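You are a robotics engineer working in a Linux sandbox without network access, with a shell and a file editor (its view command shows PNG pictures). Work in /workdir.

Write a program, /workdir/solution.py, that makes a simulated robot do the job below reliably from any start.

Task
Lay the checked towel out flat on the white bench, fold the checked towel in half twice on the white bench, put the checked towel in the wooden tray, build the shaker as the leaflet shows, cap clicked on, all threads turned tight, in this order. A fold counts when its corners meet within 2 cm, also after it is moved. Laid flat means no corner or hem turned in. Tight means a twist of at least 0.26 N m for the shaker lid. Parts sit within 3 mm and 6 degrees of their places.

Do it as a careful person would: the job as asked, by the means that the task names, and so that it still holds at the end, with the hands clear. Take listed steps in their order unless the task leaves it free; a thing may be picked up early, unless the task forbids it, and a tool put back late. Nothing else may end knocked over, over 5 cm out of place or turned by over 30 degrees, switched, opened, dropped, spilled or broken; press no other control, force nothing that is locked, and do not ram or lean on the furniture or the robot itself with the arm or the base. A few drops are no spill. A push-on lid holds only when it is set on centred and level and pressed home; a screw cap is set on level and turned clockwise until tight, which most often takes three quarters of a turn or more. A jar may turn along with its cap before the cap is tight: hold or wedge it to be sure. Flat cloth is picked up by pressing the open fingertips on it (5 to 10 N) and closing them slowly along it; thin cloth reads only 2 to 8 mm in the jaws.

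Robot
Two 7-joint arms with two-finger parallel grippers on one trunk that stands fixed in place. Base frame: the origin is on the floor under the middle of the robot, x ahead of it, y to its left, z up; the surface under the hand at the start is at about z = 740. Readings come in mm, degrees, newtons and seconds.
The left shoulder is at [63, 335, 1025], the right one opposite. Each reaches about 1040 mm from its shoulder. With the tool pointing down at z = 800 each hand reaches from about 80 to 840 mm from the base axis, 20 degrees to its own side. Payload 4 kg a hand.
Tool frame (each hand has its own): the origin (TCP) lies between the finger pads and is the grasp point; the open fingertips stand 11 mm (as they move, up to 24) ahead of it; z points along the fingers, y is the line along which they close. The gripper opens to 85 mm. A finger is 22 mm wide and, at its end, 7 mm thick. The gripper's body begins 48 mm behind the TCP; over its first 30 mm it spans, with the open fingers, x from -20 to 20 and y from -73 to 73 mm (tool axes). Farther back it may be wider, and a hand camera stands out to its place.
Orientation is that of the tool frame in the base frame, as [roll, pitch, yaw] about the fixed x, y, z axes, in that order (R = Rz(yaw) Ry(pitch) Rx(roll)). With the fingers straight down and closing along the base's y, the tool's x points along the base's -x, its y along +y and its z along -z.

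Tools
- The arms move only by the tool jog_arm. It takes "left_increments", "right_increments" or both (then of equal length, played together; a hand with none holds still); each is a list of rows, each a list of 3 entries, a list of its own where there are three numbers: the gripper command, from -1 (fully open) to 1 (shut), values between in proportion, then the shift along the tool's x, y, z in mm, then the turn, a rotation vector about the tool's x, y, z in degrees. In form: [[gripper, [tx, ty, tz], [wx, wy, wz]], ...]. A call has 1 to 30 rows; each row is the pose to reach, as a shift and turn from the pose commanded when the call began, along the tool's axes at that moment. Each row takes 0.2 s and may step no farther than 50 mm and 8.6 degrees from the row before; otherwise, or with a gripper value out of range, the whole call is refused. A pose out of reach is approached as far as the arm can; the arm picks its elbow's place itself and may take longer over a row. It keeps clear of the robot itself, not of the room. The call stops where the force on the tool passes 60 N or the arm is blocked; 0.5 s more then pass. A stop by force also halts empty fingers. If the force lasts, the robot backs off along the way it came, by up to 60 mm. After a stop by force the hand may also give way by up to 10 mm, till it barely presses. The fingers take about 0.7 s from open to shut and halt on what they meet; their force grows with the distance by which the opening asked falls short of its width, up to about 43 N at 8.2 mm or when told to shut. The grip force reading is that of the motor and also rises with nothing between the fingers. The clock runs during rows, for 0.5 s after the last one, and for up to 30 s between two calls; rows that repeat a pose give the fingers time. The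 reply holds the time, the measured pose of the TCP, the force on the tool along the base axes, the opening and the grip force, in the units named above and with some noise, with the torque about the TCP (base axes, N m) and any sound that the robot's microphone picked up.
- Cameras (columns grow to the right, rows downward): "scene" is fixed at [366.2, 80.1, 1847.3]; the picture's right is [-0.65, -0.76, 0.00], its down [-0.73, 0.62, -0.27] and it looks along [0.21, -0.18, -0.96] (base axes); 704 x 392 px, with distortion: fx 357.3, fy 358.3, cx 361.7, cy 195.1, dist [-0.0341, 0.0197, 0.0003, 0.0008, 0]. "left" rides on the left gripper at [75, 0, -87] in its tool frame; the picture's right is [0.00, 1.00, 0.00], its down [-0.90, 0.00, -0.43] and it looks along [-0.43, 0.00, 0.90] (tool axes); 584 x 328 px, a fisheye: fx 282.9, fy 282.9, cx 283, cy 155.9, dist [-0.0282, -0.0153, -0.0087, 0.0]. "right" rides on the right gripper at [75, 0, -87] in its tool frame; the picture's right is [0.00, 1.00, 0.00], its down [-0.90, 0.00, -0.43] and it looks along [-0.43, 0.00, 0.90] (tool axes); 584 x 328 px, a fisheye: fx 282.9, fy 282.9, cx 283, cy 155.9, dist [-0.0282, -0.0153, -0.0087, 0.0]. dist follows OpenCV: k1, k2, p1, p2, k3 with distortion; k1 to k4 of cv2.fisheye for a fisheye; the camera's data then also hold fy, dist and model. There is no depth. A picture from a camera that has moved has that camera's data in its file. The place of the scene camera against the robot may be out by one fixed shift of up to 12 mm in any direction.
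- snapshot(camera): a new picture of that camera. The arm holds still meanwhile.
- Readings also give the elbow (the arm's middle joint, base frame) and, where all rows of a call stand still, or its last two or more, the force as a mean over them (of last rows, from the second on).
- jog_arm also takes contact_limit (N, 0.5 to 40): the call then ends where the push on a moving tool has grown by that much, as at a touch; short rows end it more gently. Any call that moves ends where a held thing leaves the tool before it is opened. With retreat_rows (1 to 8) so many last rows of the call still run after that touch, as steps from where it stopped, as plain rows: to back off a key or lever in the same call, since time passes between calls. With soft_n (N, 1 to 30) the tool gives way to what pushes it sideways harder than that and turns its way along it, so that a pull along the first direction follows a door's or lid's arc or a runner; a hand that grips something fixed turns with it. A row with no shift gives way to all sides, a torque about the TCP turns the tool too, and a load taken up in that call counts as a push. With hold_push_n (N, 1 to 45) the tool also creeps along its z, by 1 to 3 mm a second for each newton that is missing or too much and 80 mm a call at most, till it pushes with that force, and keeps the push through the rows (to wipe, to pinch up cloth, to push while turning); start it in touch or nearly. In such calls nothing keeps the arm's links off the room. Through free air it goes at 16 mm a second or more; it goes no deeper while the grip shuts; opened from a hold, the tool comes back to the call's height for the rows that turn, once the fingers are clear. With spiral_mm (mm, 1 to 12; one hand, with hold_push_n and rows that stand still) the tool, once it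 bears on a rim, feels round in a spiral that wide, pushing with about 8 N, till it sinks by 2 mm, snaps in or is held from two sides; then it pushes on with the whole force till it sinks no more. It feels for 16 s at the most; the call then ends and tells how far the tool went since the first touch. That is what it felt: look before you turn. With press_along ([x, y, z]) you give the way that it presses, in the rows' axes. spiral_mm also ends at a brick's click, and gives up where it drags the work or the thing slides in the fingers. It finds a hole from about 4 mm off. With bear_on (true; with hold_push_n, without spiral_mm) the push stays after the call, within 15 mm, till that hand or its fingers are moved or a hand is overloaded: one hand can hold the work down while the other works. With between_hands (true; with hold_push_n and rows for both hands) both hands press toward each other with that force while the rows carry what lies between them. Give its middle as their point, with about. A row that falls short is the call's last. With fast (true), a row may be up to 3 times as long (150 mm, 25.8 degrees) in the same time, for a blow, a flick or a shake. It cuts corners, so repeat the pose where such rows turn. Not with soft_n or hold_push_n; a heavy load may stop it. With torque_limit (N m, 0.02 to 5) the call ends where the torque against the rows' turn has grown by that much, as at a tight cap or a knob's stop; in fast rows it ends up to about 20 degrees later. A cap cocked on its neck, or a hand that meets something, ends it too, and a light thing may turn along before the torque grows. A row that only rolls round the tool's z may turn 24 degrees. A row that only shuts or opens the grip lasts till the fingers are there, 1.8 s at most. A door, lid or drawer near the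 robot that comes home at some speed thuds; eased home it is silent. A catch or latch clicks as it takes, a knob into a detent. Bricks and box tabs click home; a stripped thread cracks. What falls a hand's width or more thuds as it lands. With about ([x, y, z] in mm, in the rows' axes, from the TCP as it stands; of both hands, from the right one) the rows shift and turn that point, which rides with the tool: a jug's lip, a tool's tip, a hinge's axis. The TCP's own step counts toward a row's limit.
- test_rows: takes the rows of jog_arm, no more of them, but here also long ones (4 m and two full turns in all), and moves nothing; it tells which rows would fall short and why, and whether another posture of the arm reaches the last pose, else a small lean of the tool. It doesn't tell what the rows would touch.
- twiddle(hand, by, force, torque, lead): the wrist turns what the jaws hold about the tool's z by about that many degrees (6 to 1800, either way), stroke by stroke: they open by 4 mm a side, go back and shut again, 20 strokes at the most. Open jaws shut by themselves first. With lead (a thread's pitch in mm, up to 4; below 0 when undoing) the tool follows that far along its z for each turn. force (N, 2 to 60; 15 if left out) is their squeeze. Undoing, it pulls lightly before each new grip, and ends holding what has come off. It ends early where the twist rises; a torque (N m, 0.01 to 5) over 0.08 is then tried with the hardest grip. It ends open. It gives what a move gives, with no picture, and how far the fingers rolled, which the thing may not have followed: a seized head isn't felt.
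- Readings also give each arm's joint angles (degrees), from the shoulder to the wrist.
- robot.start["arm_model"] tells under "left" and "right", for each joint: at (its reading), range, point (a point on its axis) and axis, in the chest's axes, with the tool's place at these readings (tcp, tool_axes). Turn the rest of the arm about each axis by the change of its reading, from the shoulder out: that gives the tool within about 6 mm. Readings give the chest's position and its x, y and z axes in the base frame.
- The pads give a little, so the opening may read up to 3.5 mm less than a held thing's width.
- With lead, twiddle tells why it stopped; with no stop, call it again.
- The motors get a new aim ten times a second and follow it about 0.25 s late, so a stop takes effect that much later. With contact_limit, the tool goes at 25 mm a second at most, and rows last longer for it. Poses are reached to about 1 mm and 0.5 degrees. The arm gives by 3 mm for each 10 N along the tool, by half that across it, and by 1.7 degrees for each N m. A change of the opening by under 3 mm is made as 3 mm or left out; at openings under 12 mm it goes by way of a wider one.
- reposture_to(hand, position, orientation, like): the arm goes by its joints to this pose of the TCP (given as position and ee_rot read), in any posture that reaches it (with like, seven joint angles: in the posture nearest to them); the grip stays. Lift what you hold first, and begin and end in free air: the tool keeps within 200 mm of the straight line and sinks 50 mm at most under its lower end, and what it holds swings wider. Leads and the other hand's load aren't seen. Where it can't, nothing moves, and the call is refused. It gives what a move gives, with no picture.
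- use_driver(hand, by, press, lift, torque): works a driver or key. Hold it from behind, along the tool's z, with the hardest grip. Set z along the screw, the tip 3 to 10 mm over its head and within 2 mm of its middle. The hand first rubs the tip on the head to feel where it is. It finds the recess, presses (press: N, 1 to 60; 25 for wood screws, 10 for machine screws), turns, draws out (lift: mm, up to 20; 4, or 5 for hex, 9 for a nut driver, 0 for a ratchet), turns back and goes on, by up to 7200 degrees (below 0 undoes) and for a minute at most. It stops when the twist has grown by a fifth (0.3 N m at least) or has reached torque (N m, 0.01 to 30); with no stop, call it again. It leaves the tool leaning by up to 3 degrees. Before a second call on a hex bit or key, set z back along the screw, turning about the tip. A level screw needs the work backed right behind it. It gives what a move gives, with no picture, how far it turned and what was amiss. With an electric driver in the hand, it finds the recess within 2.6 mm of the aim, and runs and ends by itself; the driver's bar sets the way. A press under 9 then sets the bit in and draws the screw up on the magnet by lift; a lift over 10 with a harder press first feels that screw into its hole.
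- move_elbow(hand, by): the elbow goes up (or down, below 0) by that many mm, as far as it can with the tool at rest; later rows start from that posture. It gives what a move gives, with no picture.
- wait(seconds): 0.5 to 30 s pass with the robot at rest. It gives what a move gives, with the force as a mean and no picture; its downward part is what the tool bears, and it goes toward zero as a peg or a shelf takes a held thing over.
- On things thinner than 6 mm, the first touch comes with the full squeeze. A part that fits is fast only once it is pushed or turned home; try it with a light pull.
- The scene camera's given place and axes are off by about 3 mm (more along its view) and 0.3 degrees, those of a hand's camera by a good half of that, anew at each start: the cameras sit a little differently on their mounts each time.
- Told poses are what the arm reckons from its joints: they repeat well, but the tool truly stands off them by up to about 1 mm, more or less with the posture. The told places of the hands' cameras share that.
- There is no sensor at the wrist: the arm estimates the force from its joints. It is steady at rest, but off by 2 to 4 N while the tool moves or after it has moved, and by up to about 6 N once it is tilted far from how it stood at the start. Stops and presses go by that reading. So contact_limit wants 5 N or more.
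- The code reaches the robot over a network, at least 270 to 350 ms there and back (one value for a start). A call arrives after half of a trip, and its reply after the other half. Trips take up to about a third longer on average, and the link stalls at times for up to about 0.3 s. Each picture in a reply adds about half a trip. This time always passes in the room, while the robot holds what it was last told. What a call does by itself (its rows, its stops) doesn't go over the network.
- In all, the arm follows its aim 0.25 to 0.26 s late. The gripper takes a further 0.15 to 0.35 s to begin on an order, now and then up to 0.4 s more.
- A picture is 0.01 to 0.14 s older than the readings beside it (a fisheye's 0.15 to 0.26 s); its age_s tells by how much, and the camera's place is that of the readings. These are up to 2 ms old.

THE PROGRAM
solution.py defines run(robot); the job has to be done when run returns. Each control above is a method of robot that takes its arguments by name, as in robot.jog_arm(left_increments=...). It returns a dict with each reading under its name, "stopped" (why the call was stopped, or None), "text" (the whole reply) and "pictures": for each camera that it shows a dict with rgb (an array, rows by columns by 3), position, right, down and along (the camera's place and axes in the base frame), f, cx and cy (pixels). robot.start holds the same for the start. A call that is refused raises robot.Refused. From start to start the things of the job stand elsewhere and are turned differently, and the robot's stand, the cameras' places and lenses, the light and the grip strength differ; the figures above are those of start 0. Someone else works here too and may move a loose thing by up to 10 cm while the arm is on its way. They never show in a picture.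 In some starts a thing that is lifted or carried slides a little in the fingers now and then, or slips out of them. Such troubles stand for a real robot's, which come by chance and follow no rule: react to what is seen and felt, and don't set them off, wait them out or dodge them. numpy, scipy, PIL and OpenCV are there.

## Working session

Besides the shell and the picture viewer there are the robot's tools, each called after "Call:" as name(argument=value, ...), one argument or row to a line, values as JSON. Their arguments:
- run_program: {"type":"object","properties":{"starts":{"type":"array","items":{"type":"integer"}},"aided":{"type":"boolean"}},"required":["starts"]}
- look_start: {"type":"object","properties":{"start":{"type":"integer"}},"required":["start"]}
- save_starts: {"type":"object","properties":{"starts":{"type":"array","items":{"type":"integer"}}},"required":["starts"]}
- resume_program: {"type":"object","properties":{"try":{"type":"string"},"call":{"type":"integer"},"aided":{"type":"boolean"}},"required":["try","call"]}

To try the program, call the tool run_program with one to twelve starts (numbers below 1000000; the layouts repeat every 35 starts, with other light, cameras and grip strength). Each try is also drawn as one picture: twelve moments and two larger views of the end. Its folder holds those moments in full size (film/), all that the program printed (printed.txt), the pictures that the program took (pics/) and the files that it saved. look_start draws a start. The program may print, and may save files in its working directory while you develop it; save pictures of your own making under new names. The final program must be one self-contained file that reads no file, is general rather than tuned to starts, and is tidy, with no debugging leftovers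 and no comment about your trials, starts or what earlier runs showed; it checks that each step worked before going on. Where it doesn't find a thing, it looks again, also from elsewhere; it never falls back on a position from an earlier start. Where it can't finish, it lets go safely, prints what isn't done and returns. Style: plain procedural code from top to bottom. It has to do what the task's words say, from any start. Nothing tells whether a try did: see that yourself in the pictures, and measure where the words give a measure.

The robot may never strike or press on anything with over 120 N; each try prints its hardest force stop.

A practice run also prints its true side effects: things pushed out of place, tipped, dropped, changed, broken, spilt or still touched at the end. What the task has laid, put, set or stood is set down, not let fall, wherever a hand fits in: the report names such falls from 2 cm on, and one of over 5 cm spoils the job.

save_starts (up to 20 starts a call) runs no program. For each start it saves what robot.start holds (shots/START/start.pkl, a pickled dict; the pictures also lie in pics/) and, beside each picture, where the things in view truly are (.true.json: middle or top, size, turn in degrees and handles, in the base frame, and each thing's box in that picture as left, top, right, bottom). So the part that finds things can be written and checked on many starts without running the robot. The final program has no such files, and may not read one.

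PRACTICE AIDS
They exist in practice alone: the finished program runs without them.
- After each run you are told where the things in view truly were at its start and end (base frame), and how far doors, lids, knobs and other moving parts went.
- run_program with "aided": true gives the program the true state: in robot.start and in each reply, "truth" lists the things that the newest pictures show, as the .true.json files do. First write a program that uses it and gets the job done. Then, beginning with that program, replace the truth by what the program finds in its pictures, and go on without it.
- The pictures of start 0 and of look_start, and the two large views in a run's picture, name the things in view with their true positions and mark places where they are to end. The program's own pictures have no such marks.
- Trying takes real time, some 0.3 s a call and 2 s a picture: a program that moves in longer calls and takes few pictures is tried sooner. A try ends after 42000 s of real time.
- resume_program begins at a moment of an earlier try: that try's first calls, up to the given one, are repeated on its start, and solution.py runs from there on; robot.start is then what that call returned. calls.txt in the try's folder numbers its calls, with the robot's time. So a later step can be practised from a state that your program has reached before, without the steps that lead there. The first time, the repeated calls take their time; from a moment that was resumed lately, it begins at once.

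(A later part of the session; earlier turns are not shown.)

```bash
cd /workdir && cat src/d_shaker.py
```

```text
# ---------------------------------------------------------------- the shaker's parts

# Width in the jaws, opening to come down with, radius; over the part's foot: where the fingertips meet something, where they hold.
PARTS = {"strainer": (9.3, 24, 27, 22, 24), "ball": (39, 60, 21, 0, 5), "ring": (60, 80, 32, 0, 1.5),
         "lid": (60.5, 80, 32, 0, 5), "cap": (26.7, 48, 15, 0, 6)}
# Height of a part's foot over the bench when it has been set on, how much more means that it stands on a rim, spirals to try then.
SEATS = {"strainer": (129, 14, (5, 8)), "ring": (124.5, 14, ()), "lid": (143, 3, (5,)), "cap": (157.5, 7, (5, 8))}
RIM = 151  # height of the bottle's mouth
# Where the right hand looks over the parts: ahead of the bench's edge, to the left of the towel's middle, pitch.
LOOKOUTS = ((160, -223, 0), (290, -263, -20), (130, -70, 0), (320, -90, -10), (90, -330, 0))

loose = {}  # the parts still to be put in, and where they were last seen
misses = {}  # how often a part would not go on


def open_bench(name):
    """A test for the points where this part may lie."""
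    taken = [(loose["strainer"], 35)] if name == "ball" and loose.get("strainer") is not None else []
    if scene.get("held"):
        taken += [(scene["work"] + [0, y], radius) for y, radius in ((0, 45), (70, 80), (150, 90))]
    taken += [(p, 22) for p in scene["outline"][::60]]
    rim = tray_rim(-50, 600)

    def test(points):
        x, y = points[..., 0], points[..., 1]
        far = np.maximum(scene["foot"](y) + 10, scene["edge"] + 410) if name in PARTS else scene["edge"] + 450
        good = (x > scene["edge"] - 5) & (x < far) & (y < rim - 10)
        for (a, b), radius in taken:
            good &= (x - a) ** 2 + (y - b) ** 2 > radius ** 2
        return good
    return test


def note_parts(pics):
    centre = np.array([scene["edge"] + 215, scene["middle"][1] - 170])
    for name in loose:
        test = open_bench(name)
        place, score = max((spot(pic, name, centre, 330, allowed=test) for pic in pics), key=lambda found: found[1])
        loose[name] = place if score >= 1 else None
        log("    >> seen", name, place.round(), round(float(score), 1))  #dev
    if not scene.get("held"):
        scene["bottle"] = bottle_pose(pics, centre, 330, open_bench("bottle"))
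        log("    >> seen bottle", scene["bottle"])  #dev


def fly(p, yaw=0, tilt=UPRIGHT):
    """Takes the empty right hand to a place, over the top of everything."""
    r = lean("right", p, yaw, tilt)
    if np.linalg.norm((p - pos("right"))[:2]) > 130 or np.linalg.norm(turn_vector(r @ rot("right").T)) > 25:
        if pos("right")[2] < TOP + 215:
            move("right", np.r_[pos("right")[:2], TOP + 230])
        above = np.r_[p[:2], max(p[2], TOP + 230)]
        swing("right", above, lean("right", above, yaw, tilt))
    move("right", p, r, 85)


def survey(wanted=None):
    """Looks over the parts from two places, and from more as long as the wanted one is not seen."""
    pics = []
    for x, y, pitch in LOOKOUTS:
        fly(np.array([scene["edge"] + x, scene["middle"][1] + y, TOP + 270]), 0, (0, pitch, 0))
        mark("survey")  #dev
        pics.append(snap("right"))
        if len(pics) >= 2:
            note_parts(pics)
            if wanted is None or dict(loose, bottle=scene["bottle"])[wanted] is not None:
                return pics
    raise Trouble(f"the {wanted} was not found")


def locate(name):
    """Looks at a part from right above it, and gives that picture."""
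    for _ in range(6):
        if loose[name] is None:
            survey(name)
        guess = loose[name]
        if scene.get("held") and np.linalg.norm(guess - scene["work"]) < 110:
            step_aside(guess)
        fly(np.r_[guess, TOP + 190])
        mark("close " + name)  #dev
        pic = snap("right")
        place, score = spot(pic, name, guess, 110, allowed=open_bench(name))
        log("    >> close", name, (place - scene["bias"]).round(1), round(float(score), 1))  #dev
        loose[name] = place - scene["bias"] if score >= 1 else None
        if score >= 1 and np.linalg.norm(place - guess) < 25:
            return pic
    raise Trouble(f"the {name} was not found")


def obstacles(*but):
    """What stands about on the bench, as (place, radius, top)."""
    things = [(place, PARTS[name][2] + 22 * (name == "ring"), TOP + 48) for name, place in loose.items() if place is not None and name not in but]
    if scene["bottle"] and "bottle" not in but:
        middle, tilt, _ = scene["bottle"]
        things.append((middle[:2], 34 if tilt < 20 else 80, TOP + 174))
    return things


def lowest(place, r, drop, things):
    """The lowest height at which the right hand, with a load that reaches down by drop, clears everything here."""
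    outline = ((place, 48, -drop), (place, 78, 30), (place + 75 * r[:2, 0], 38, 55))
    return max([TOP + 21 + drop] + [top + 10 - under for centre, radius, top in things for p, reach, under in outline
                                    if np.linalg.norm(p - centre) < radius + reach])


def free_yaw(centre, opening, things, tried):
    """The least turn of the hand, away from those tried, at which its fingers, and beside the bottle its body, have room."""
    def room(yaw):
        ahead, across = heading(yaw)[:2], heading(yaw + 90)[:2]
        fingers = [(centre + side * across * (opening / 2 + s), 12) for side in (1, -1) for s in (0, 12)]
        body = [(centre + side * across * 55, 22) for side in (1, -1)] + [(centre + 75 * ahead, 35)]
        return min([6] + [np.linalg.norm(p - place) - radius - reach for place, radius, top in things
                          for p, reach in fingers + body * (top > TOP + 60)])
    return max(range(-90, 91, 10), key=lambda yaw: room(yaw) - abs(yaw) / 30 - sum(9 * heading(yaw - t)[0] ** 16 for t in tried))


def grasp(name):
    """Feels for the surface beside a part and takes the part. Gives the TCP's place as seen from the middle of its foot."""
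    width, opening, _, met, held = PARTS[name]
    tried = []
    for _ in range(6):
        pic, centre, things = locate(name), loose[name], obstacles(name, "ring" if name == "ball" else None)
        loop = [(centre + 44 * heading(loop_heading(pic, centre, TOP + 12))[:2], 24, TOP)] if name == "ring" else []
        scene["tilt"], az = cap_pose(pic, centre + scene["bias"]) if name == "cap" else (0, 0)
        yaw = az if scene["tilt"] == 90 else free_yaw(centre, opening, things + loop, tried)
        r = lean("right", np.r_[centre, TOP + 70], yaw)
        place, reach = centre - 10 * r[:2, 2], tip_reach(opening)
        if abs(yaw) > 25:
            swing("right", np.r_[place, TOP + 200], r)
        move("right", np.r_[place, max(TOP + 58 + reach, lowest(place, r, reach, things))], r, opening)
        touched = sink("right", TOP - 7 + met + reach)
        level = pos("right")[2] - reach - met
        log("    >> touch", name, yaw, touched, round(level, 1))  #dev
        if touched and level < TOP + (19 if name == "ball" else 12):
            play({"right": [(np.r_[place, level + held + tip_reach(width)], r, opening)] * 2})
            jaws("right", 0)
            log("    >> got", name, gap("right"))  #dev
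            if holds(name):
                return pos("right") - np.r_[centre, level - 20 * by_wall(name)]
            jaws("right", opening)
        tried.append(yaw)
        move("right", np.r_[place, TOP + 190])
    raise Trouble(f"the {name} could not be picked up")


def by_wall(name):
    """Whether one finger has gone inside the ring, as it does where the ring lies askew. The ring then hangs lower."""
    return name == "ring" and 3 < gap("right") < 8


def holds(name):
    width, slack = (60, 6) if name == "bottle" else (PARTS[name][0], 9 if name == "ball" else 4.5)
    return abs(gap("right") - width) < slack or by_wall(name)


def bring(name, grip, place):
    """Carries a part low over the bench to above this place. Tells whether it is still in the fingers."""
    start, r, things = pos("right")[:2], rot("right"), obstacles(name)
    stops = np.linspace(start, place + grip[:2], 2 + int(np.linalg.norm(place + grip[:2] - start) / 22))
    heights = [lowest(p, r, grip[2], things) for p in stops]
    way = [np.r_[p, max(heights[max(k - 1, 0):k + 3])] for k, p in enumerate(stops)] + [np.r_[stops[-1], heights[-1]]] * 2
    way[0][2] = max(way[0][2], pos("right")[2])
    play({"right": [(p, r, 0) for p in way]})
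    if holds(name):
        return True
    log("    >> SLIPPED", name)  #dev
    if name in loose:
        loose[name] = pos("right")[:2] if pos("right")[2] - grip[2] < TOP + 70 else None
    rise()
    return False


def rise(z=TOP + 230):
    move("right", np.r_[pos("right")[:2], max(z, pos("right")[2])], step=30)


def set_down(name, grip, place):
    if bring(name, grip, place):
        sink("right", TOP + 10)
        jaws("right", PARTS[name][1])
        loose[name] = place
        rise(TOP + 190)


def free_place(pics, near):
    """An even, empty place among the parts."""
    points = grid((scene["edge"] + 200, scene["middle"][1] - 265), 190, TOP + 4, 2.0)
    steps = [np.hypot(*np.gradient(cv2.GaussianBlur(np.log(sample(pic, points)[..., 0] + 0.1), (7, 7), 0))) for pic in pics]
    seen = np.isfinite(steps)
    even = seen.any(0) & (np.where(seen, steps, 0).sum(0) < 0.025 * seen.sum(0))
    room = np.minimum(2 * cv2.distanceTransform(np.uint8(even), cv2.DIST_L2, 3), 42)
    for place, radius, _ in obstacles():
        room += np.minimum(np.linalg.norm(points[..., :2] - place, axis=-1) - radius - 50, 0)
    inside = (abs(points[..., 0] - scene["edge"] - 250) < 125) & (abs(points[..., 1] - points[..., 1].mean()) < 55)
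    score = np.where(inside, room - np.linalg.norm(points[..., :2] - near, axis=-1) / 60, -999)
    return points[np.unravel_index(score.argmax(), score.shape)][:2]


def make_room(pics):
    """Moves the parts that lie where the towel is to be spread. Tells whether the hand went over to them."""
    def in_the_way():
        return [name for name, place in loose.items() if place is not None and place[1] > scene["middle"][1] - WIDE / 2 - 28]
    note_parts(pics)
    if not in_the_way():
        return False
    move("left", pos("left") + [0, 100, 0])
    pics = survey()
    for _ in range(4):
        for name in in_the_way():
            place = free_place(pics, loose[name])
            log("    >> clear", name, place)  #dev
            set_down(name, grasp(name), place)
    rise()
    return True


# ---------------------------------------------------------------- the bottle

def locate_bottle():
    for _ in range(6):
        if scene["bottle"] is None:
            survey("bottle")
        guess = scene["bottle"][0][:2]
        fly(np.r_[guess, TOP + 250])
        mark("close bottle")  #dev
        scene["bottle"] = bottle_pose([snap("right")], guess, 180, open_bench("bottle"))
        log("    >> close bottle", scene["bottle"])  #dev
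        if scene["bottle"] and np.linalg.norm(scene["bottle"][0][:2] - guess) < 30:
            return scene["bottle"]
    raise Trouble("the bottle was not found")


def raise_bottle(middle, tilt, az):
    """Stands a toppled bottle up. Where the hand can't get at it for that, it lays it nearer, with its mouth ahead."""
    p, yaw = middle + 12 * bottle_axis(tilt, az), float(np.clip(az, -160, 170))
    for pitch in np.arange(tilt - (58 if abs(az) < 60 else 90), -41, -1):
        r = turn(UP * yaw) @ turn([0, pitch, 0]) @ down(0)
        if wrist_span("right", p, r) < 716:
            break
    slant, (x, y) = tilt - pitch, scene["work"]
    swing("right", p - 70 * r[:, 2] + 70 * UP, r)
    move("right", p - 70 * r[:, 2], r, 85)
    move("right", p - 2 * r[:, 2], step=15, contact_limit=12)
    jaws("right", 0)
    if slant < 76:
        place, height, r = np.array([max(x + 60, 560), y]), 87, turn(UP * -10) @ turn([0, -slant, 0]) @ down(0)
    else:
        place, height, r = np.array([min(x, 520), y - 20]), 31, turn([0, 90 - slant, 0]) @ down(0)
    log("    >> raise", slant, pitch, yaw, gap("right"))  #dev
    if holds("bottle"):
        move("right", p + [-25, 0, 90], step=20)
    if holds("bottle"):
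        swing("right", np.r_[place, TOP + 160], r)
    if holds("bottle"):
        move("right", np.r_[place, TOP + height + 16], step=20)
        sink("right", TOP + height - 12)
    scene["bottle"] = (pos("right"), 0, 0)
    jaws("right", 85)
    move("right", pos("right") - 60 * rot("right")[:, 2] + 10 * UP, step=20)
    rise(TOP + 260)


def shift_bottle(centre):
    """Carries the standing bottle to the work place. Tells whether it got there."""
    r = lean("right", np.r_[centre, TOP + 185], 0)
    move("right", np.r_[centre, TOP + 185], r)
    if not move("right", np.r_[centre, TOP + 118], step=15, contact_limit=10):
        jaws("right", 0)
    there = holds("bottle") and bring("bottle", np.array([0, 0, 118]), scene["work"]) and sink("right", TOP + 100)
    scene["bottle"] = (pos("right"), 0, 0)
    jaws("right", 85)
    rise(TOP + 250)
    return there


def hold_bottle():
    """The left hand takes the bottle from the side. Tells whether it has it."""
    r = turn(heading(-175) * 60) @ down(95)
    p = np.r_[scene["work"] - 6 * heading(-85)[:2], TOP + 63]
    swing("left", np.r_[scene["work"] + [0, 190], TOP + 190], r)
    move("left", p - 80 * r[:, 2], r, 85)
    move("left", p, step=15)
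    jaws("left", 0)
    scene["held"] = abs(gap("left") - 59) < 6
    scene["mouth"] = rot("left").T @ (np.r_[scene["work"], TOP + RIM] - pos("left"))
    if not scene["held"]:
        release_bottle()
    return scene["held"]


def follow_bottle():
    """The left arm gives way when the bottle is pushed, so the place of the bottle's mouth is reckoned from that hand."""
    scene["work"] = (pos("left") + rot("left") @ scene["mouth"])[:2]
    scene["bottle"] = (np.r_[scene["work"], TOP + 75], 0, 0)
    log("    >> work", scene["work"].round(1))  #dev
    return scene["work"]


def step_aside(place):
    """The left hand carries the bottle away from a part that has come to lie beside it."""
    x = scene["work"][0]
    choices = np.clip([place[0] - 135, place[0] + 135], max(scene["edge"] + 70, 380), min(scene["edge"] + 340, 670))
    shift = max(choices, key=lambda to: min(abs(to - place[0]), 120) + 30 * ((to - place[0]) * (x - place[0]) > 0)) - x
    log("    >> step aside", shift)  #dev
    rise()
    play({"left": [here("left", 0, (shift * s, 0, z)) for s, z in ((0, 6), (0.25, 8), (0.5, 8), (0.75, 8), (1, 8), (1, 4), (1, 0), (1, 0))]})
    follow_bottle()


def release_bottle():
    jaws("left", 85)
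    move("left", pos("left") - 110 * rot("left")[:, 2])
    move("left", pos("left") + [0, 90, 70])


def stand_bottle():
    scene.update(outline=np.empty((0, 2)), bottle=None)
    scene["work"] = np.array([min(scene["edge"] + 250, 580), min(scene["middle"][1] - 3, tray_rim(100, 400) - 170)])
    clear = np.r_[scene["work"] + [0, 380], TOP + 260]
    move("left", clear, lean("left", clear, -90), 85)
    placed = False
    for attempt in range(10):
        middle, tilt, az = locate_bottle()
        if tilt > 20:
            raise_bottle(middle, tilt, az)
            placed = False
        elif not placed or (abs(middle[:2] - scene["work"] - [2, 1]) > [8, 4 + attempt / 2]).any():
            placed = shift_bottle(middle[:2])
        elif hold_bottle():
            follow_bottle()
            return
    raise Trouble("the bottle could not be stood up and held")


# ---------------------------------------------------------------- building the shaker

def side_place():
    """A clear place beside the bottle."""
    x, y = scene["work"] + [110, -95]
    return np.array([min(x, scene["foot"](y) - 65), y])


def tip_over(grip):
    """Sets the toppled cap down with the end that was under the camera turned up. A few such quarter turns stand it upright."""
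    place, r = side_place(), turn(25 * UP) @ turn([0, -68, 0]) @ down(0)
    if bring("cap", grip, place):
        p = np.r_[place, TOP + 70] - 16 * r[:, 2]
        rise(p[2])
        swing("right", p, r)
        sink("right", TOP + 12)
        tw("tipped", "right")  #dev
        jaws("right", 48)
        move("right", pos("right") - 40 * r[:, 2] + 20 * UP, step=15)
        loose["cap"] = place
        rise()


def hook_on(grip, aside):
    """Dips one side of the ring or lid down beside the neck, draws that side against the neck and levels it there."""
    r = rot("right")

    def pose(offset, z, tilt):
        slant = turn([0, tilt, 0]) @ turn(UP * -bearing(r[:, 0]))
        return np.r_[scene["work"] + aside + [offset, 0], TOP + RIM + z] + slant @ grip, slant @ r, 0
    dip = [(4, z, 12) for z in (20, 20, 12, 6, 3, 1.5, 1.5)] + [(offset, 1.5, 12) for offset in (2, 0, -1.5, -2.5, -2.5)]
    play({"right": [pose(*step) for step in dip + [(-2.5, 0, 8), (-2.5, -1.5, 4), (-2.5, -3, 0), (-1, -4, 0), (0, -4, 0)]]})


def seat(name, grip):
    """Lowers the held part on to the bottle, feeling round for its place if it bears on a rim. Tells whether it went in."""
    height, slack, spirals = SEATS[name]
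    if name in ("ring", "lid"):
        hook_on(grip, ((0, 0), (1, 1.5), (1, -1.5), (-2, 0), (3, 0), (0, 3), (0, -3))[misses[name] % 7])
        log("    >> hooked", now["reply"]["right_force"])  #dev
    for spiral in (*spirals, 0):
        sink("right", TOP + height + grip[2] - 6)
        log("    >> seat", name, round(pos("right")[2] - grip[2], 1), ((pos("right") - grip)[:2] - scene["work"]).round(1))  #dev
        tw("seat " + name, "right")  #dev
        proud = pos("right")[2] - grip[2] - TOP - height
        if proud < slack:
            return proud > -5 and holds(name) and not by_wall(name)
        if spiral and holds(name):
            bear({"right": [here("right", 0)] * 3}, 10, spiral_mm=spiral, press_along=downward("right"))
    return False


def fit(name, finish):
    """Fetches a part, brings it over the bottle and finishes it there. What may be askew is first set level on the bench."""
    misses[name] = 0
    for _ in range(9):
        grip = grasp(name)
        if scene["tilt"]:
            tip_over(grip)
        elif by_wall(name) or name in ("lid", "cap") and np.linalg.norm(loose[name] - side_place()) > 20:
            set_down(name, grip, side_place())
        elif bring(name, grip, follow_bottle()):
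            if finish(name, grip):
                del loose[name]
                rise()
                return
            misses[name] += 1
            rise(TOP + 190 + grip[2])
            set_down(name, grip, side_place())
    raise Trouble(f"the {name} could not be put on")


def drop_in(name, grip):
    if sink("right", TOP + 147 + grip[2], 8):
        return False
    jaws("right", 52)
    return True


def set_on(name, grip):
    if not seat(name, grip):
        return False
    jaws("right", PARTS[name][1] - 8)
    return True


def twist(by, **options):
    """Turns the lid stroke by stroke. Gives how far the fingers rolled, and whether the twist rose."""
    stopped = call("twiddle", hand="right", by=by, force=20, lead=math.copysign(3.5, by), **options)
    now["right"] = gap("right")
    return abs(float(re.search(r"fingers rolled: (\S+)", now["reply"]["text"])[1])), "torque" in stopped


def screw_on(name, grip):
    if not seat(name, grip):
        return False
    seated, total = pos("right"), 0
    for _ in range(2):
        rolled_by, tight = twist(1080, torque=0.42)
        total += rolled_by
        if tight:
            break
        move("right", seated)
    tw("screwed", "right")  #dev
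    if tight and total > 250:
        jaws("right", 76)
        return True
    twist(-total - 180 if tight else -180)
    jaws("right", 0)
    return False


def clicked():
    return bool(re.search("snap|click", now["heard"]))


def press_cap(place):
    """Presses on the cap with the shut fingertips, by steps up to 54 N, and gives way to what pushes them aside."""
    for _ in range(2):
        move("right", np.r_[place, TOP + 220], step=15)
    jaws("right", 0)
    sink("right", TOP + 192)
    step = -6 * UP
    for _ in range(8):
        play({"right": [here("right", 0, step * s) for s in (0.35, 0.7, 1, 1, 1)]})
        step = (0.12, 0.12, 0.28) * (now["reply"]["right_force"] - 54 * UP)
        if clicked():
            break
    tw("pressed again", "right")  #dev
    move("right", pos("right") + 40 * UP, step=5)


def click_on(name, grip):
    now["heard"] = ""
    if not seat(name, grip):
        return False
    place = (pos("right") - grip)[:2]
    bear({"right": [here("right", 0)] * 10}, 45, press_along=downward("right"))
    tw("pressed", "right")  #dev
    jaws("right", 40)
    for _ in range(3):
        if not clicked():
            press_cap(place)
    if not clicked():
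        raise Trouble("the cap was not heard to click")
    return True


def true_up_camera():
    """The strainer in the bottle's mouth is at a known place: where the camera sees it tells the camera's own error."""
    fly(np.r_[follow_bottle(), TOP + 300])
    mark("bias")  #dev
    place, score = spot(snap("right"), "strainer", scene["work"], 15, TOP + SEATS["strainer"][0])
    log("    >> bias", (place - scene["work"]).round(1), round(float(score), 1))  #dev
    if score >= 1 and np.linalg.norm(place - scene["work"]) < 6:
        scene["bias"] = place - scene["work"]


def build_shaker():
    stand_bottle()
    fit("ball", drop_in)
    fit("strainer", set_on)
    true_up_camera()
    fit("ring", set_on)
    fit("lid", screw_on)
    fit("cap", click_on)
    release_bottle()
    tw("end", "right")  #dev


# ---------------------------------------------------------------- the job

def spread_towel():
    pics = find_scene()
    if make_room(pics) | nudge_tray() | nudge_leaflet():
        pics = look_down(scene["middle"])
        scene["foot"] = leaflet_foot(pics, scene["middle"][1], scene["edge"] + 385, scene["edge"] + 560)
        log("    >> foot", [round(scene["foot"](scene["middle"][1] + y)) for y in (-156, 156)])  #dev
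    lay_flat(pics)


def let_go_safely():
    """Lowers what the hands hold till it is borne, opens them and draws them back."""
    holding = [hand for hand in HANDS if now[hand] == 0 and gap(hand) > 0.4 and not (hand == "left" and scene.get("held"))]
    hanging = [hand for hand in holding if gap(hand) < 7 and pos(hand)[2] > TOP + 170]
    try:
        if hanging:
            ahead = max(0, scene["edge"] + 250 - min(pos(hand)[0] for hand in hanging))
            glide({hand: here(hand, 0, (ahead, 0, 0)) for hand in hanging})
        for hand in holding:
            move(hand, pos(hand) - UP * max(0, tip(hand)[2] - TOP - 15), step=5, contact_limit=8)
    except (Trouble, now["robot"].Refused):
        print("What the hands hold could not be lowered all the way.")
    for hand in reversed(HANDS):
        try:
            jaws(hand, min(85, gap(hand) + 25))
            move(hand, pos(hand) - 70 * rot(hand)[:, 2] + 30 * UP, step=20)
        except (Trouble, now["robot"].Refused):
            print(f"The {hand} hand could not be drawn back.")


def run(robot):
    for memory in (now, aim, scene, loose):
        memory.clear()
    now.update(robot=robot, reply=robot.start, heard="", left=85, right=85)
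    scene.update(bias=np.zeros(2))
    loose.update(dict.fromkeys(PARTS))
    steps = [("laying the towel flat", spread_towel), ("the first fold", fold_across), ("the second fold", fold_along),
             ("putting the towel in the tray", put_in_tray), ("building the shaker", build_shaker)]
    return dev_run(steps)  #dev
    for k, (_, step) in enumerate(steps):
        try:
            step()
        except (Trouble, robot.Refused) as trouble:
            let_go_safely()
            print(f"Stopped: {trouble}. Not done: {', '.join(name for name, _ in steps[k:])}.")
            return
    print("The towel lies folded in the tray and the shaker is built.")
```

```bash
cd /workdir && cat src/b_eyes.py; sed -n 1,154p src/z_dev.py | cut -c1-200
```

```text
# ---------------------------------------------------------------- pictures

PITCH = 39.0  # of the towel's checks


def bent(pic, angle):
    """Distance from the picture's centre, in focal lengths, of a ray at this angle to the camera's axis."""
    k = pic["dist"]
    return angle * (1 + k[0] * angle ** 2 + k[1] * angle ** 4 + k[2] * angle ** 6 + k[3] * angle ** 8)


def project(pic, points):
    d = np.asarray(points, float) - pic["position"]
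    x, y, z = d @ np.array(pic["right"]), d @ np.array(pic["down"]), d @ np.array(pic["along"])
    r = np.hypot(x, y) + 1e-9
    scale = bent(pic, np.minimum(np.arctan2(r, z), 1.3)) / r
    return np.stack([pic["cx"] + pic["f"] * scale * x, pic["cy"] + pic["fy"] * scale * y], -1)


def prepared(pic, opening):
    """A hand camera's picture with the bench scaled to white, and with the pixels that the fingers leave free."""
    rgb = pic["rgb"].astype(np.float32)
    middle = rgb[:190, 70:-70].reshape(-1, 3)
    low, high = np.percentile(middle.min(1), (55, 92))
    white = np.median(middle[(middle.min(1) >= low) & (middle.min(1) <= high)], 0)
    y, x = np.indices(rgb.shape[:2])
    x, y = (x - pic["cx"]) / pic["f"], (y - pic["cy"]) / pic["fy"]
    angles = np.linspace(0, 1.3, 100)
    angle = np.interp(np.hypot(x, y), bent(pic, angles), angles)
    z = np.hypot(x, y) / np.tan(angle + 1e-9) + 1e-9
    back = np.maximum(0.90 * y + 0.43 * z, 1e-6)
    ahead = 64 * (0.90 * z - 0.43 * y) / back - 87
    aside = abs(x) / back
    finger = (86 * aside > opening / 2 - 4) & ((64 * aside < opening / 2 + 14) | (ahead < -14))
    hidden = (ahead < -38) | (ahead < tip_reach(opening) + 3) & finger
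    return dict(pic, rgb=rgb / white, free=~hidden & (angle < 0.98))


def snap(hand):
    reply = now["robot"].snapshot(camera=hand)
    log_snap(hand, reply)  #dev
    return prepared(reply["pictures"][hand], gap(hand))


def sample(pic, points, image=None):
    """The picture's values at a grid of points; nan where it does not show them."""
    uv = project(pic, points).astype(np.float32)
    image = (pic["rgb"] if image is None else image).astype(np.float32)
    image[~pic["free"]] = math.nan
    return cv2.remap(image, uv[..., 0], uv[..., 1], cv2.INTER_LINEAR, borderValue=(math.nan,) * 3)


def grid(centre, half, z, step):
    a = np.arange(-half, half + step / 2, step)
    x, y = np.meshgrid(centre[0] + a, centre[1] + a, indexing="ij")
    return np.stack([x, y, np.full_like(x, z)], -1)


def disc(mm, step=2.0):
    n = int(mm / step) | 1
    return cv2.getStructuringElement(cv2.MORPH_ELLIPSE, (n, n))


def ramp(v, low, high):
    return np.clip((v - low) / (high - low), 0, 1).astype(np.float32)


def hue(pic, name):
    """How much each pixel has the colour of a thing, from 0 to 1."""
    rgb = cv2.GaussianBlur(pic["rgb"], (0, 0), 0.7)
    r, g, b = np.moveaxis(rgb / (rgb.sum(-1, keepdims=True) + 0.15), -1, 0)
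    if name == "cap":
        return ramp(g - b, 0.06, 0.2) * ramp(g - r, 0.0, 0.04)
    if name == "ring":
        return cv2.morphologyEx(ramp(r - b, 0.08, 0.3) * ramp(r - g, 0.04, 0.14), cv2.MORPH_TOPHAT, disc(44))
    if name == "lid":
        return ramp(b - r, 0.08, 0.2) * ramp(b - g, 0.04, 0.1)
    if name == "bottle":
        return ramp(np.minimum(g, b) - r, 0.02, 0.06) * ramp(g - b, -0.07, -0.04)
    if name == "tray":
        return ramp(r - b, 0.08, 0.16) * ramp(g - b, 0.0, 0.03)
    plain = 1 - ramp(np.ptp(rgb, axis=-1) / (rgb.mean(-1) + 0.1), 0.25, 0.45)
    if name == "strainer":
        return np.log(rgb.mean(-1) + 0.1) * plain
    grey = np.log(rgb.mean(-1) + 0.1)
    return np.minimum(abs(grey - cv2.medianBlur(grey, 5)) + abs(grey - cv2.GaussianBlur(grey, (0, 0), 2)) / 2, 0.15) * cv2.erode(plain, disc(14)) / 0.15


def band(inner, outer, step, reach):
    r = np.linalg.norm(grid((0, 0), reach, 0, step), axis=-1)
    k = ramp(r, inner - step / 2, inner + step / 2) ** (inner > 0) * (1 - ramp(r, outer - step / 2, outer + step / 2))
    return k / k.sum()


LOOKS = {"ball": (19, (9, 18), (23, 28), 0.2), "strainer": (22, (20, 25), (8, 17), 0.45), "ring": (6, (26, 30), (14, 23), 0.3),
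         "lid": (14, (0, 29), (33, 39), 0.5), "cap": (10, (0, 13), (16, 21), 0.5)}


def spot(pic, name, centre, half, foot=TOP + 4, allowed=None):
    """The best match of a small part in a picture: its place and how clear it is (1 is the least that counts)."""
    height, inside, outside, least = LOOKS[name]
    points = grid(centre, half + 42, foot + height, 1.5)
    like = sample(pic, points, hue(pic, name))
    seen = np.isfinite(like).astype(np.float32)
    plus, minus = band(*inside, 1.5, 42), band(*outside, 1.5, 42)
    mean = lambda image, kernel: cv2.filter2D(image, -1, kernel, borderType=cv2.BORDER_CONSTANT)
    like = np.nan_to_num(like)
    score = mean(like, plus) / (mean(seen, plus) + 1e-6) - mean(like, minus) / (mean(seen, minus) + 1e-6)
    good = (mean(seen, plus) > 0.9) & (mean(seen, minus) > 0.7) & (np.linalg.norm(points[..., :2] - centre[:2], axis=-1) < half)
    if allowed:
        good &= allowed(points)
    score = np.where(good, score, 0)
    i, j = np.unravel_index(score.argmax(), score.shape)
    near = np.linalg.norm(points - points[i, j], axis=-1) < 7
    weight = np.maximum(score[near] - 0.85 * score[i, j], 0) + 1e-9
    return weight @ points[near][:, :2] / weight.sum(), score[i, j] / least


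def loop_heading(pic, centre, z):
    """The direction in which the ring's loop stands out."""
    turns = np.arange(0, 360, 5)
    like = sample(pic, np.array([[np.r_[centre, z] + r * heading(a) for r in range(36, 56, 2)] for a in turns]), hue(pic, "ring"))
    return bearing(np.nansum(like, 1) @ np.array([heading(a) for a in turns]))


def cap_pose(pic, centre):
    """The cap's tilt and the heading of its axis: 90 where its outline is square, 180 where its dark hollow shows."""
    points = grid(centre, 24, TOP + 14, 0.5)
    green = np.float32(points[sample(pic, points, hue(pic, "cap")) > 0.5][:, :2])
    _, (first, second), angle = cv2.minAreaRect(green)
    shades = sample(pic, np.array([[np.r_[centre, TOP + 20] + r * heading(a) for a in range(0, 360, 15)] for r in (5, 11.5)]))
    inner, rim = np.median(shades[..., 1], 1)
    log("    >> cap pose", round(len(green) / 4 / (first + 0.5) / (second + 0.5), 2), round(first, 1), round(second, 1), round(angle), round(float(inner / rim), 2))  #dev
    if len(green) / 4 > 0.84 * (first + 0.5) * (second + 0.5):
        return 90, (angle + 90 * (first < second)) % 180 - 90
    return 180 * (inner < 0.6 * rim), 0


def bottle_axis(tilt, az):
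    return heading(az) * math.sin(math.radians(tilt)) + UP * math.cos(math.radians(tilt))


def bottle_middle(x, y, tilt):
    return np.array([x, y, TOP + 2 + 75 * math.cos(math.radians(tilt)) + 29 * math.sin(math.radians(tilt))])


def bottle_misfit(views, x, y, tilt, az):
    """How badly the outline of a bottle in this pose matches the teal in the pictures: -1 is a perfect match."""
    axis, side = bottle_axis(tilt, az), heading(az + 90)
    angles = np.linspace(0, 2 * math.pi, 24, endpoint=False)[:, None]
    circle = np.cos(angles) * side + np.sin(angles) * np.cross(axis, side)
    shell = bottle_middle(x, y, tilt) + np.vstack([r * circle + along * axis for along, r in ((-75, 29), (50, 29), (75, 26.5))])
    gain = total = 0
    for pic, like in views:
        outline = np.zeros(like.shape, np.uint8)
        cv2.fillConvexPoly(outline, cv2.convexHull(np.int32(project(pic, shell) * 16)), 255, cv2.LINE_AA, 4)
        outline = outline * pic["free"] / np.float32(255)
        gain += np.sum(outline * (2 * like - 1))
        total += like.sum()
    return -gain / max(total, 1)


def bottle_pose(pics, centre, half, allowed):
    """Fits a cylinder to the teal: its middle, its tilt and the heading of its mouth."""
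    points = grid(centre, half, TOP + 30, 3.0)
    views, blobs = [], []
    for pic in pics:
        like = hue(pic, "bottle") * pic["free"]
        blob = cv2.morphologyEx(np.uint8(like > 0.5), cv2.MORPH_CLOSE, disc(30))
        count, labels = cv2.connectedComponents(cv2.morphologyEx(blob, cv2.MORPH_OPEN, disc(30)))
        found = [(sample(pic, points, labels == k) > 0.5) & allowed(points) for k in range(1, count)]
        if found and max(map(np.sum, found)) > 150:
            k = np.argmax(list(map(np.sum, found)))
            contours = cv2.findContours(np.uint8(labels == k + 1), cv2.RETR_EXTERNAL, cv2.CHAIN_APPROX_SIMPLE)[0]
            body = cv2.drawContours(np.zeros_like(blob), contours, -1, 1, -1)
            views.append((pic, np.maximum(like * cv2.dilate(body, disc(14)), cv2.erode(body, disc(10)))))
            blobs.append((pic["position"][:2], points[found[k]][:, :2]))
    if not views:
        return None
    eye, blob = max(blobs, key=lambda b: len(b[1]))
    c = blob.mean(0)
    az = bearing(np.linalg.svd(blob - c, full_matrices=False)[2][0])

    def fit(pose, start, steps):
        f = minimize(lambda v: bottle_misfit(views, *pose(v)), start, method="Nelder-Mead",
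                     options=dict(initial_simplex=np.vstack([start, start + np.diag(steps)]), xatol=0.3, fatol=1e-3, maxfev=170))
        return f.fun, pose(f.x)
    fits = [fit(lambda v: (*v, 0, 0), c + (eye - c) * 0.2, (12, 12))]
    if fits[0][0] > -0.88:
        fits += [fit(lambda v: (*v[:2], np.clip(v[2], 50, 90), v[3]), np.r_[c, 80, a], (15, 15, -20, 12)) for a in (az, az + 180)]
    misfit, (x, y, tilt, az) = min(fits)
    middle = bottle_middle(x, y, tilt)
    if tilt > 78:
        ends = np.array([[middle + 20 * UP + heading(az) * way * k for k in range(52, 66)] for way in (1, -1)])
        shade = np.ma.masked_invalid([sample(pic, ends) for pic, _ in views]).mean((0, 2, 3)).filled(0)
        tilt, az = 90, az + 180 * (shade[0] < shade[1])
    return (middle, tilt, (az + 180) % 360 - 180) if misfit < -0.5 else None


def dark_checks(pic, z):
    """Where the dark squares of the towel's pattern lie."""
    points = grid(np.array(pic["position"]) + 60 * np.array(pic["along"]), 330, z, 2.0)
    grey = sample(pic, points).mean(-1)
    seen = np.isfinite(grey)
    grey = cv2.GaussianBlur(np.where(seen, grey, 0.9), (0, 0), 1.3)
    lows = (grey <= cv2.erode(grey, np.ones((9, 9)))) & (cv2.erode(np.uint8(seen), np.ones((7, 7))) > 0)
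    lows[:12] = lows[-12:] = lows[:, :12] = lows[:, -12:] = False
    angles = np.arange(24) * math.pi / 12
    found = []
    for i, j in np.argwhere(lows):
        ring = grey[np.round(i + 8 * np.cos(angles)).astype(int), np.round(j + 8 * np.sin(angles)).astype(int)]
        if grey[i, j] < 0.52 * np.median(ring) and np.percentile(ring, 20) > 1.45 * grey[i, j]:
            weight = np.maximum(0.6 * grey[i, j] + 0.4 * np.percentile(ring, 20) - grey[i - 4:i + 5, j - 4:j + 5], 0)
            found.append(np.tensordot(weight, points[i - 4:i + 5, j - 4:j + 5, :2]) / weight.sum())
    return found


def lattice(pics, z):
    """The largest patch of dark squares in rows and columns: {(row, column): place}, rows counted from the far one, columns from the right."""
    dots = []
    for pic in pics:
        for p in dark_checks(pic, z):
            twin = [k for k, q in enumerate(dots) if np.linalg.norm(p - q) < 14]
            if twin:
                dots[twin[0]] = (dots[twin[0]] + p) / 2
            else:
                dots.append(p)
    dots = np.array(dots).reshape(-1, 2)
    best, tried = {}, set()
    for seed in range(len(dots)):
        d = dots - dots[seed]
        d = d[abs(np.linalg.norm(d, axis=1) - PITCH) < 5]
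        if seed in tried or len(d) != 4:
            continue
        axes = np.array([d[d[:, 0].argmax()], d[d[:, 1].argmax()]])
        if abs(np.linalg.det(axes)) < 0.85 * PITCH ** 2 or axes[0, 0] < 0.85 * PITCH:
            continue
        cells, used, todo = {(0, 0): dots[seed]}, {seed}, [(0, 0)]
        for i, j in todo:
            for step in ((1, 0), (-1, 0), (0, 1), (0, -1)):
                cell = (i + step[0], j + step[1])
                miss = np.linalg.norm(dots - cells[i, j] - step @ axes, axis=1)
                k = miss.argmin()
                if cell not in cells and k not in used and miss[k] < 11:
                    cells[cell] = dots[k]
                    used.add(k)
                    todo.append(cell)
        tried |= used
        best = max(best, cells, key=len)
    if len(best) < 12:
        return {}
    index = np.array(list(best))
    right = max(range(index[:, 1].min(), index[:, 1].max()), key=lambda j: ((index[:, 1] >= j) & (index[:, 1] < j + 8)).sum() + 2 * (index[:, 1] == j).sum())
    far = max((i for i in index[:, 0] if (index[:, 0] == i).sum() >= 5), default=index[:, 0].max())
    return {(far - i, j - right): p for (i, j), p in best.items() if i <= far and 0 <= j - right < 8}


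def check_at(cells, row, column):
    """The place of a square, reckoned from the nearest ones seen, and the towel's two directions there."""
    index, places = np.array(list(cells), float), np.array(list(cells.values()))
    away = abs(index - [row, column]) @ [1, 1.5]
    weight = 1 / (1 + away[:, None] ** 2 / 9)
    axes = np.linalg.lstsq(np.c_[index, np.ones(len(index))] * weight, places * weight, rcond=None)[0][:2]
    k = away.argmin()
    return places[k] + ([row, column] - index[k]) @ axes, -unit(axes[0]), unit(axes[1])


def towel_outline(pics, centre, half):
    """Points of the bench that the towel covers."""
    points = grid(centre, half, TOP + 3, 2.0)
    dots = np.array([p for pic in pics for p in dark_checks(pic, TOP + 3)]).reshape(-1, 2)
    apart = np.linalg.norm(dots[:, None] - dots, axis=-1)
    dots = dots[(abs(apart - PITCH) < 6).sum(1) >= 2]
    cover = np.zeros(points.shape[:2], np.uint8)
    for i, j in np.int32((dots - points[0, 0, :2]) / 2):
        cv2.circle(cover, (j, i), 15, 1, -1)
    count, labels, stats, _ = cv2.connectedComponentsWithStats(cover)
    if count < 2 or stats[1:, 4].max() < 5000:
        return None
    return points[labels == 1 + stats[1:, 4].argmax()][:, :2]


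def line_strength(pics, origin, angle, xs, ys):
    """For lines across the bench at these distances from origin: the share of each that shows an edge."""
    x, y = np.meshgrid(xs, ys, indexing="ij")
    points = np.r_[origin, TOP] + x[..., None] * heading(angle) + y[..., None] * heading(angle + 90)
    shares = []
    for pic in pics:
        shade = cv2.GaussianBlur(np.log(sample(pic, points) + 0.1), (3, 5), 0)
        step = abs(np.gradient(shade, axis=0)).max(-1) / (xs[1] - xs[0])
        seen = np.isfinite(step)
        shares.append((np.where(seen, np.tanh(step / 0.03), 0).sum(1), seen.sum(1)))
    return sum(s[0] for s in shares) / np.maximum(sum(s[1] for s in shares), len(ys) / 2)


def front_edge(pics, y, near, far):
    """The x of the bench's front edge, between near and far: the last clear edge that runs right across."""
    found = []
    for pic in pics:
        xs = np.arange(near, far, 1.0)
        share = line_strength([pic], (0, y), 0, xs, np.arange(-130, 131, 3.0))
        if share.max() > 0.6:
            k = np.flatnonzero(share > 0.85 * share.max())[-1]
            weight = np.maximum(share - 0.7 * share.max(), 0) * (abs(xs - xs[k]) < 9)
            found.append(weight @ xs / weight.sum())
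    return np.mean(found) if found and np.ptp(found) < 12 else None


def leaflet_foot(pics, y, near, far):
    """The first long edge behind the work: a function that gives its x at any y."""
    xs = np.arange(near, far, 2.0)
    turns = np.arange(-24, 25, 1.5)
    share = np.array([line_strength(pics, (0, y) + heading(0)[:2] * near, a, xs - near, np.arange(-150, 151, 5.0)) for a in turns])
    if share.max() < 0.33:
        return lambda at: far + 0 * at
    best = share.max(1).argmax()
    x = xs[np.flatnonzero(share[best] > 0.5 * share.max())[0]]
    a = math.radians(turns[best])
    return lambda at: near + (x - near) / math.cos(a) - math.tan(a) * (at - y)


def tray_pose(pics, centre, edge):
    """The middle of the tray and the heading of its long side."""
    points = grid(centre, 360, TOP + 20, 4.0)
    likes = np.array([sample(pic, points, hue(pic, "tray")) for pic in pics])
    seen = np.isfinite(likes) & (points[..., 0] > edge + 15)
    like = np.where(seen, 2 * likes - 1, 0).sum(0) / np.maximum(seen.sum(0), 1)
    plate = grid((0, 0), 200, 0, 4.0)
    best = (0,)
    for angle in np.arange(-45, 45, 1.5):
        out = np.maximum(abs(plate @ heading(angle)) - 145, abs(plate @ heading(angle + 90)) - 110)
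        kernel = np.clip(-out / 2, -1, 1) * (out < 16) * np.where(out < -16, 0.3, 1)
        score = cv2.filter2D(np.float32(like), -1, np.float32(kernel / abs(kernel).sum()), borderType=cv2.BORDER_CONSTANT)
        i, j = np.unravel_index(score.argmax(), score.shape)
        best = max(best, (score[i, j], angle, i, j))
    return (points[best[2:]][:2], best[1]) if best[0] > 0.3 else None


def hem_reach(pics, cells):
    """How far the stripes run on beyond the far row of squares, column by column."""
    reach = []
    for column in range(8):
        p, u, w = check_at(cells, 0, column)
        points = np.array([[np.r_[p + u * k + w * s, TOP + 3] for s in range(-16, 17, 2)] for k in range(10, 48, 2)])
        pic = max(pics, key=lambda q: (np.isfinite(sample(q, points)).sum(), -np.linalg.norm(q["position"][:2] - p)))
        grey = sample(pic, points).mean(-1)
        sides = grey[:, -3:].mean(1) if column < 7 else grey[:, :3].mean(1)
        ended = grey[:, 5:12].min(1) > 0.8 * np.minimum(sides, grey[:, :3].mean(1))
        reach.append(8 + 2 * np.argmax(np.r_[ended[:-2] & ended[2:], True]))
    return np.array(reach)


def end_check(pic, guess, along, across, slack=6):
    """The square near guess that lies farthest along and across."""
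    dots = [p for p in dark_checks(pic, TOP + 4) if np.linalg.norm(p - guess) < 125]
    paired = [p for p in dots if np.linalg.norm(p - guess) < 75
              and any(abs(np.linalg.norm(p - q) - PITCH) < slack and (p - q) @ along > 30 for q in dots)]
    return max(paired, key=lambda p: p @ (along + across), default=None)


def stripes_end(pic, start, along, outward):
    """How far outward from a line along the towel's side its first cross stripe ends; 0 where that does not show."""
    offsets = np.arange(-18, 22.0)
    points = np.array([[np.r_[start + along * k + outward * s, TOP + 3] for s in offsets] for k in np.arange(0, 60, 1.5)])
    grey = cv2.blur(np.log(sample(pic, points).mean(-1) + 0.05), (1, 3))
    dips = np.nan_to_num(np.minimum(grey[:-14], grey[14:]) - grey[7:-7]).max(0)
    striped = np.flatnonzero((dips[:-1] > 0.16) & (dips[1:] > 0.16))
    return offsets[striped[-1] + 1] if len(striped) and striped[-1] < len(offsets) - 3 else 0


def side_line(pic, start, along, outward):
    """How far outward from start the thin dark line of the towel's side runs, seen from close by."""
    offsets, best = np.arange(-20, 24, 0.5), (0, 0)
    for slope in np.arange(-0.2, 0.21, 0.04):
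        points = np.array([[np.r_[start + along * k + outward * (s + slope * k), TOP + 3] for s in offsets] for k in np.arange(0, 50, 1.5)])
        grey = np.log(sample(pic, points).mean(-1) + 0.05)
        inner, middle, outer = grey[:, :-8], grey[:, 4:-4], grey[:, 8:]
        like = np.clip(np.minimum(inner, outer) - middle, -0.1, 0.1) + 0.3 * np.clip(outer - inner, -0.2, 0.2)
        score = np.nansum(like, 0) / np.maximum(np.isfinite(like).sum(0), 10)
        best = max(best, (score.max(), offsets[4 + score.argmax()]))
    return best[1]


def checks_shift(pics, place, expected):
    """How far the squares about this place have moved from one picture to the other, if that is near what is expected."""
    before, after = (np.reshape(dark_checks(pic, TOP + 9), (-1, 2)) for pic in pics)
    steps = (after[:, None] - before[np.linalg.norm(before - place, axis=1) < 90]).reshape(-1, 2)
    steps = steps[np.linalg.norm(steps - expected, axis=1) < 18]
    log("    >> shift", np.round(expected), len(steps), np.median(steps, 0).round() if len(steps) else None)  #dev
    return np.median(steps, 0) if len(steps) >= 2 else np.array(expected)


import time, traceback
LOG = open("log.txt", "w")
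DEV = dict(n=0, pics=0, tag="", t0=time.time())
SHORT = {"wire mixing ball": "ball", "strainer": "strainer", "carry ring": "ring", "shaker lid": "lid", "spout cap": "cap", "shaker bottle": "bottle"}


class Cap(BaseException):
    pass


def log(*a):
    print(*a, file=LOG, flush=True)


def log_reply(control, arguments, reply):
    DEV["n"] += 1
    if reply["t"] > CAP:
        raise Cap()
    who = [f.name for f in traceback.extract_stack()[:-2] if f.name not in ("play", "move", "call")][-2:]
    for h in HANDS:
        if arguments.get("hand") == h or h + "_increments" in arguments:
            log(DEV["n"], "t", reply["t"], h[0], reply[h + "_position"], [round(v) for v in reply[h + "_ee_rot"]], "F", reply[h + "_force"], "gap", reply[h + "_finger_gap"], reply[h + "_finger_force"]
    for text in reply["text"].split("\n"):
        if text and not text.startswith(("t:", "left_", "right_", "chest", "left joints allow", "right joints allow", "hardest", "stops so far", "stopped")):
            log("    !!", text)


def mark(tag):
    DEV["tag"] = tag


def log_snap(hand, reply):
    DEV["n"] += 1
    log(DEV["n"], "snap", hand, gap(hand), DEV["tag"])
    for t in reply.get("truth", []):
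        if t["name"] == "checked towel":
            log("   TW", DEV["tag"], DEV["n"], [[int(a) for a in c] for c in t["own_corners"]], t["lies_open"], t["top_z"])
        elif t["name"] in SHORT:
            log("   AT", SHORT[t["name"]], t["centre"], t["tilt"], t["yaw"], t["foot_top_z"])
        elif t["name"] == "shaker leaflet":
            log("   LF", t["centre"], t["yaw"], t["tilt"])
        elif t["name"] == "linen tray":
            log("   TR", t["top"], t["yaw"] + 90)


def tw(tag, hand):
    mark(tag)
    snap(hand)
    mark("")


def which(robot):
    st = robot.start
    v = np.array(st["left_position"][:2] + st["right_position"][:2] + list(st["pictures"]["scene"]["position"]) + list(st["pictures"]["right"]["position"]) + list(st["pictures"]["left"]["position"]))
    s = min(TAB, key=lambda s: np.linalg.norm(np.array(TAB[s]) - v))
    return s if np.linalg.norm(np.array(TAB[s]) - v) < 2 else None


def dump_towel():
    p = np.array([scene["edge"] + 200, scene["middle"][1] - 280, 1000])
    rise(); swing("right", p, lean("right", p, 0))
    p = np.r_[scene["middle"] + [0, 100], 1000]
    move("left", np.r_[max(pos("left")[0], 380), pos("left")[1], 960]); swing("left", p, lean("left", p, -90)); jaws("left", 85)
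    outline = towel_outline([snap("left")], scene["middle"], 330)
    if outline is not None and outline.mean(0)[1] < tray_rim(0, 500):
        c = outline[np.linalg.norm(outline - outline.mean(0), axis=1).argmin()]
        pinch({"left": (c, -90)}, 60)
        sweep({"left": np.r_[c, 1130]}, 9)
        sweep({"left": np.r_[scene["tray"][0] + [0, 60], 1130]}, 9)
        sweep({"left": np.r_[scene["tray"][0] + [0, 40], 830]}, 8)
        let_go(["left"], 50, 160)


def trials(name, offsets):
    grip = None
    for off in offsets:
        if grip is None:
            grip = grasp(name)
            if not bring(name, grip, scene["work"]):
                grip = None
                continue
        work = scene["work"]
        scene["work"] = work + off
        ok = seat(name, grip)
        scene["work"] = work
        log("    >> TRIAL", name, off, ok)
        if ok:
            z = TOP + SEATS[name][0] + grip[2] + 0.3
            play({"right": [(np.r_[work + grip[:2], z], rot("right"), 72)] * 4 + [(np.r_[work + grip[:2], z], rot("right"), 0)] * 5})
            if off is offsets[-1]:
                jaws("right", 72); rise(); del loose[name]
                return
            move("right", pos("right") + 45 * UP, step=10)
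        else:
            rise(TOP + 190 + grip[2])
            set_down(name, grip, side_place())
            grip = None


def trial_run(v):
    stand_bottle()
    fit("strainer", set_on)
    true_up_camera()
    for name in ("ring", "lid"):
        if v.get(name):
            trials(name, v[name])


def cap_trial():
    stand_bottle()
    for k in range(CAPS):
        grip = grasp("cap")
        log("    >> TILT", scene["tilt"])
        tip_over(grip)
    locate("cap")


FORCE = PEEK = False
STOP_L1 = -1


def dev_run(steps):
    s = which(now["robot"])
    v = VARIANTS.get(s, {})
    globals().update(v)
    log("    >> variant", s, v)
    try:
        try:
            if v.get("SKIP"):
                make_room(find_scene())
                raise Trouble("skipped")
            for name, step in steps[:4]:
                log("    >> STEP", name, now["reply"]["t"])
                step()
        except Trouble as e:
            log("    !! TROUBLE", e, [f.name for f in traceback.extract_tb(e.__traceback__)])
            print("TROUBLE", e)
            if not v.get("SKIP"):
                tw("trouble", "left"); snap("right")
                let_go_safely()
            if not TOWEL_ONLY:
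                dump_towel()
        if not TOWEL_ONLY:
            log("    >> STEP shaker", now["reply"]["t"])
            cap_trial() if v.get("CAPS") else trial_run(v) if v.get("ring") or v.get("lid") else build_shaker()
        log("    >> STEP end", now["reply"]["t"])
    except Cap:
        log("    !! CAP")
    except Exception as e:
        log("    !! EXC", traceback.format_exc())
        print("EXC", traceback.format_exc().split("\n")[-2][:100])
        let_go_safely()
```

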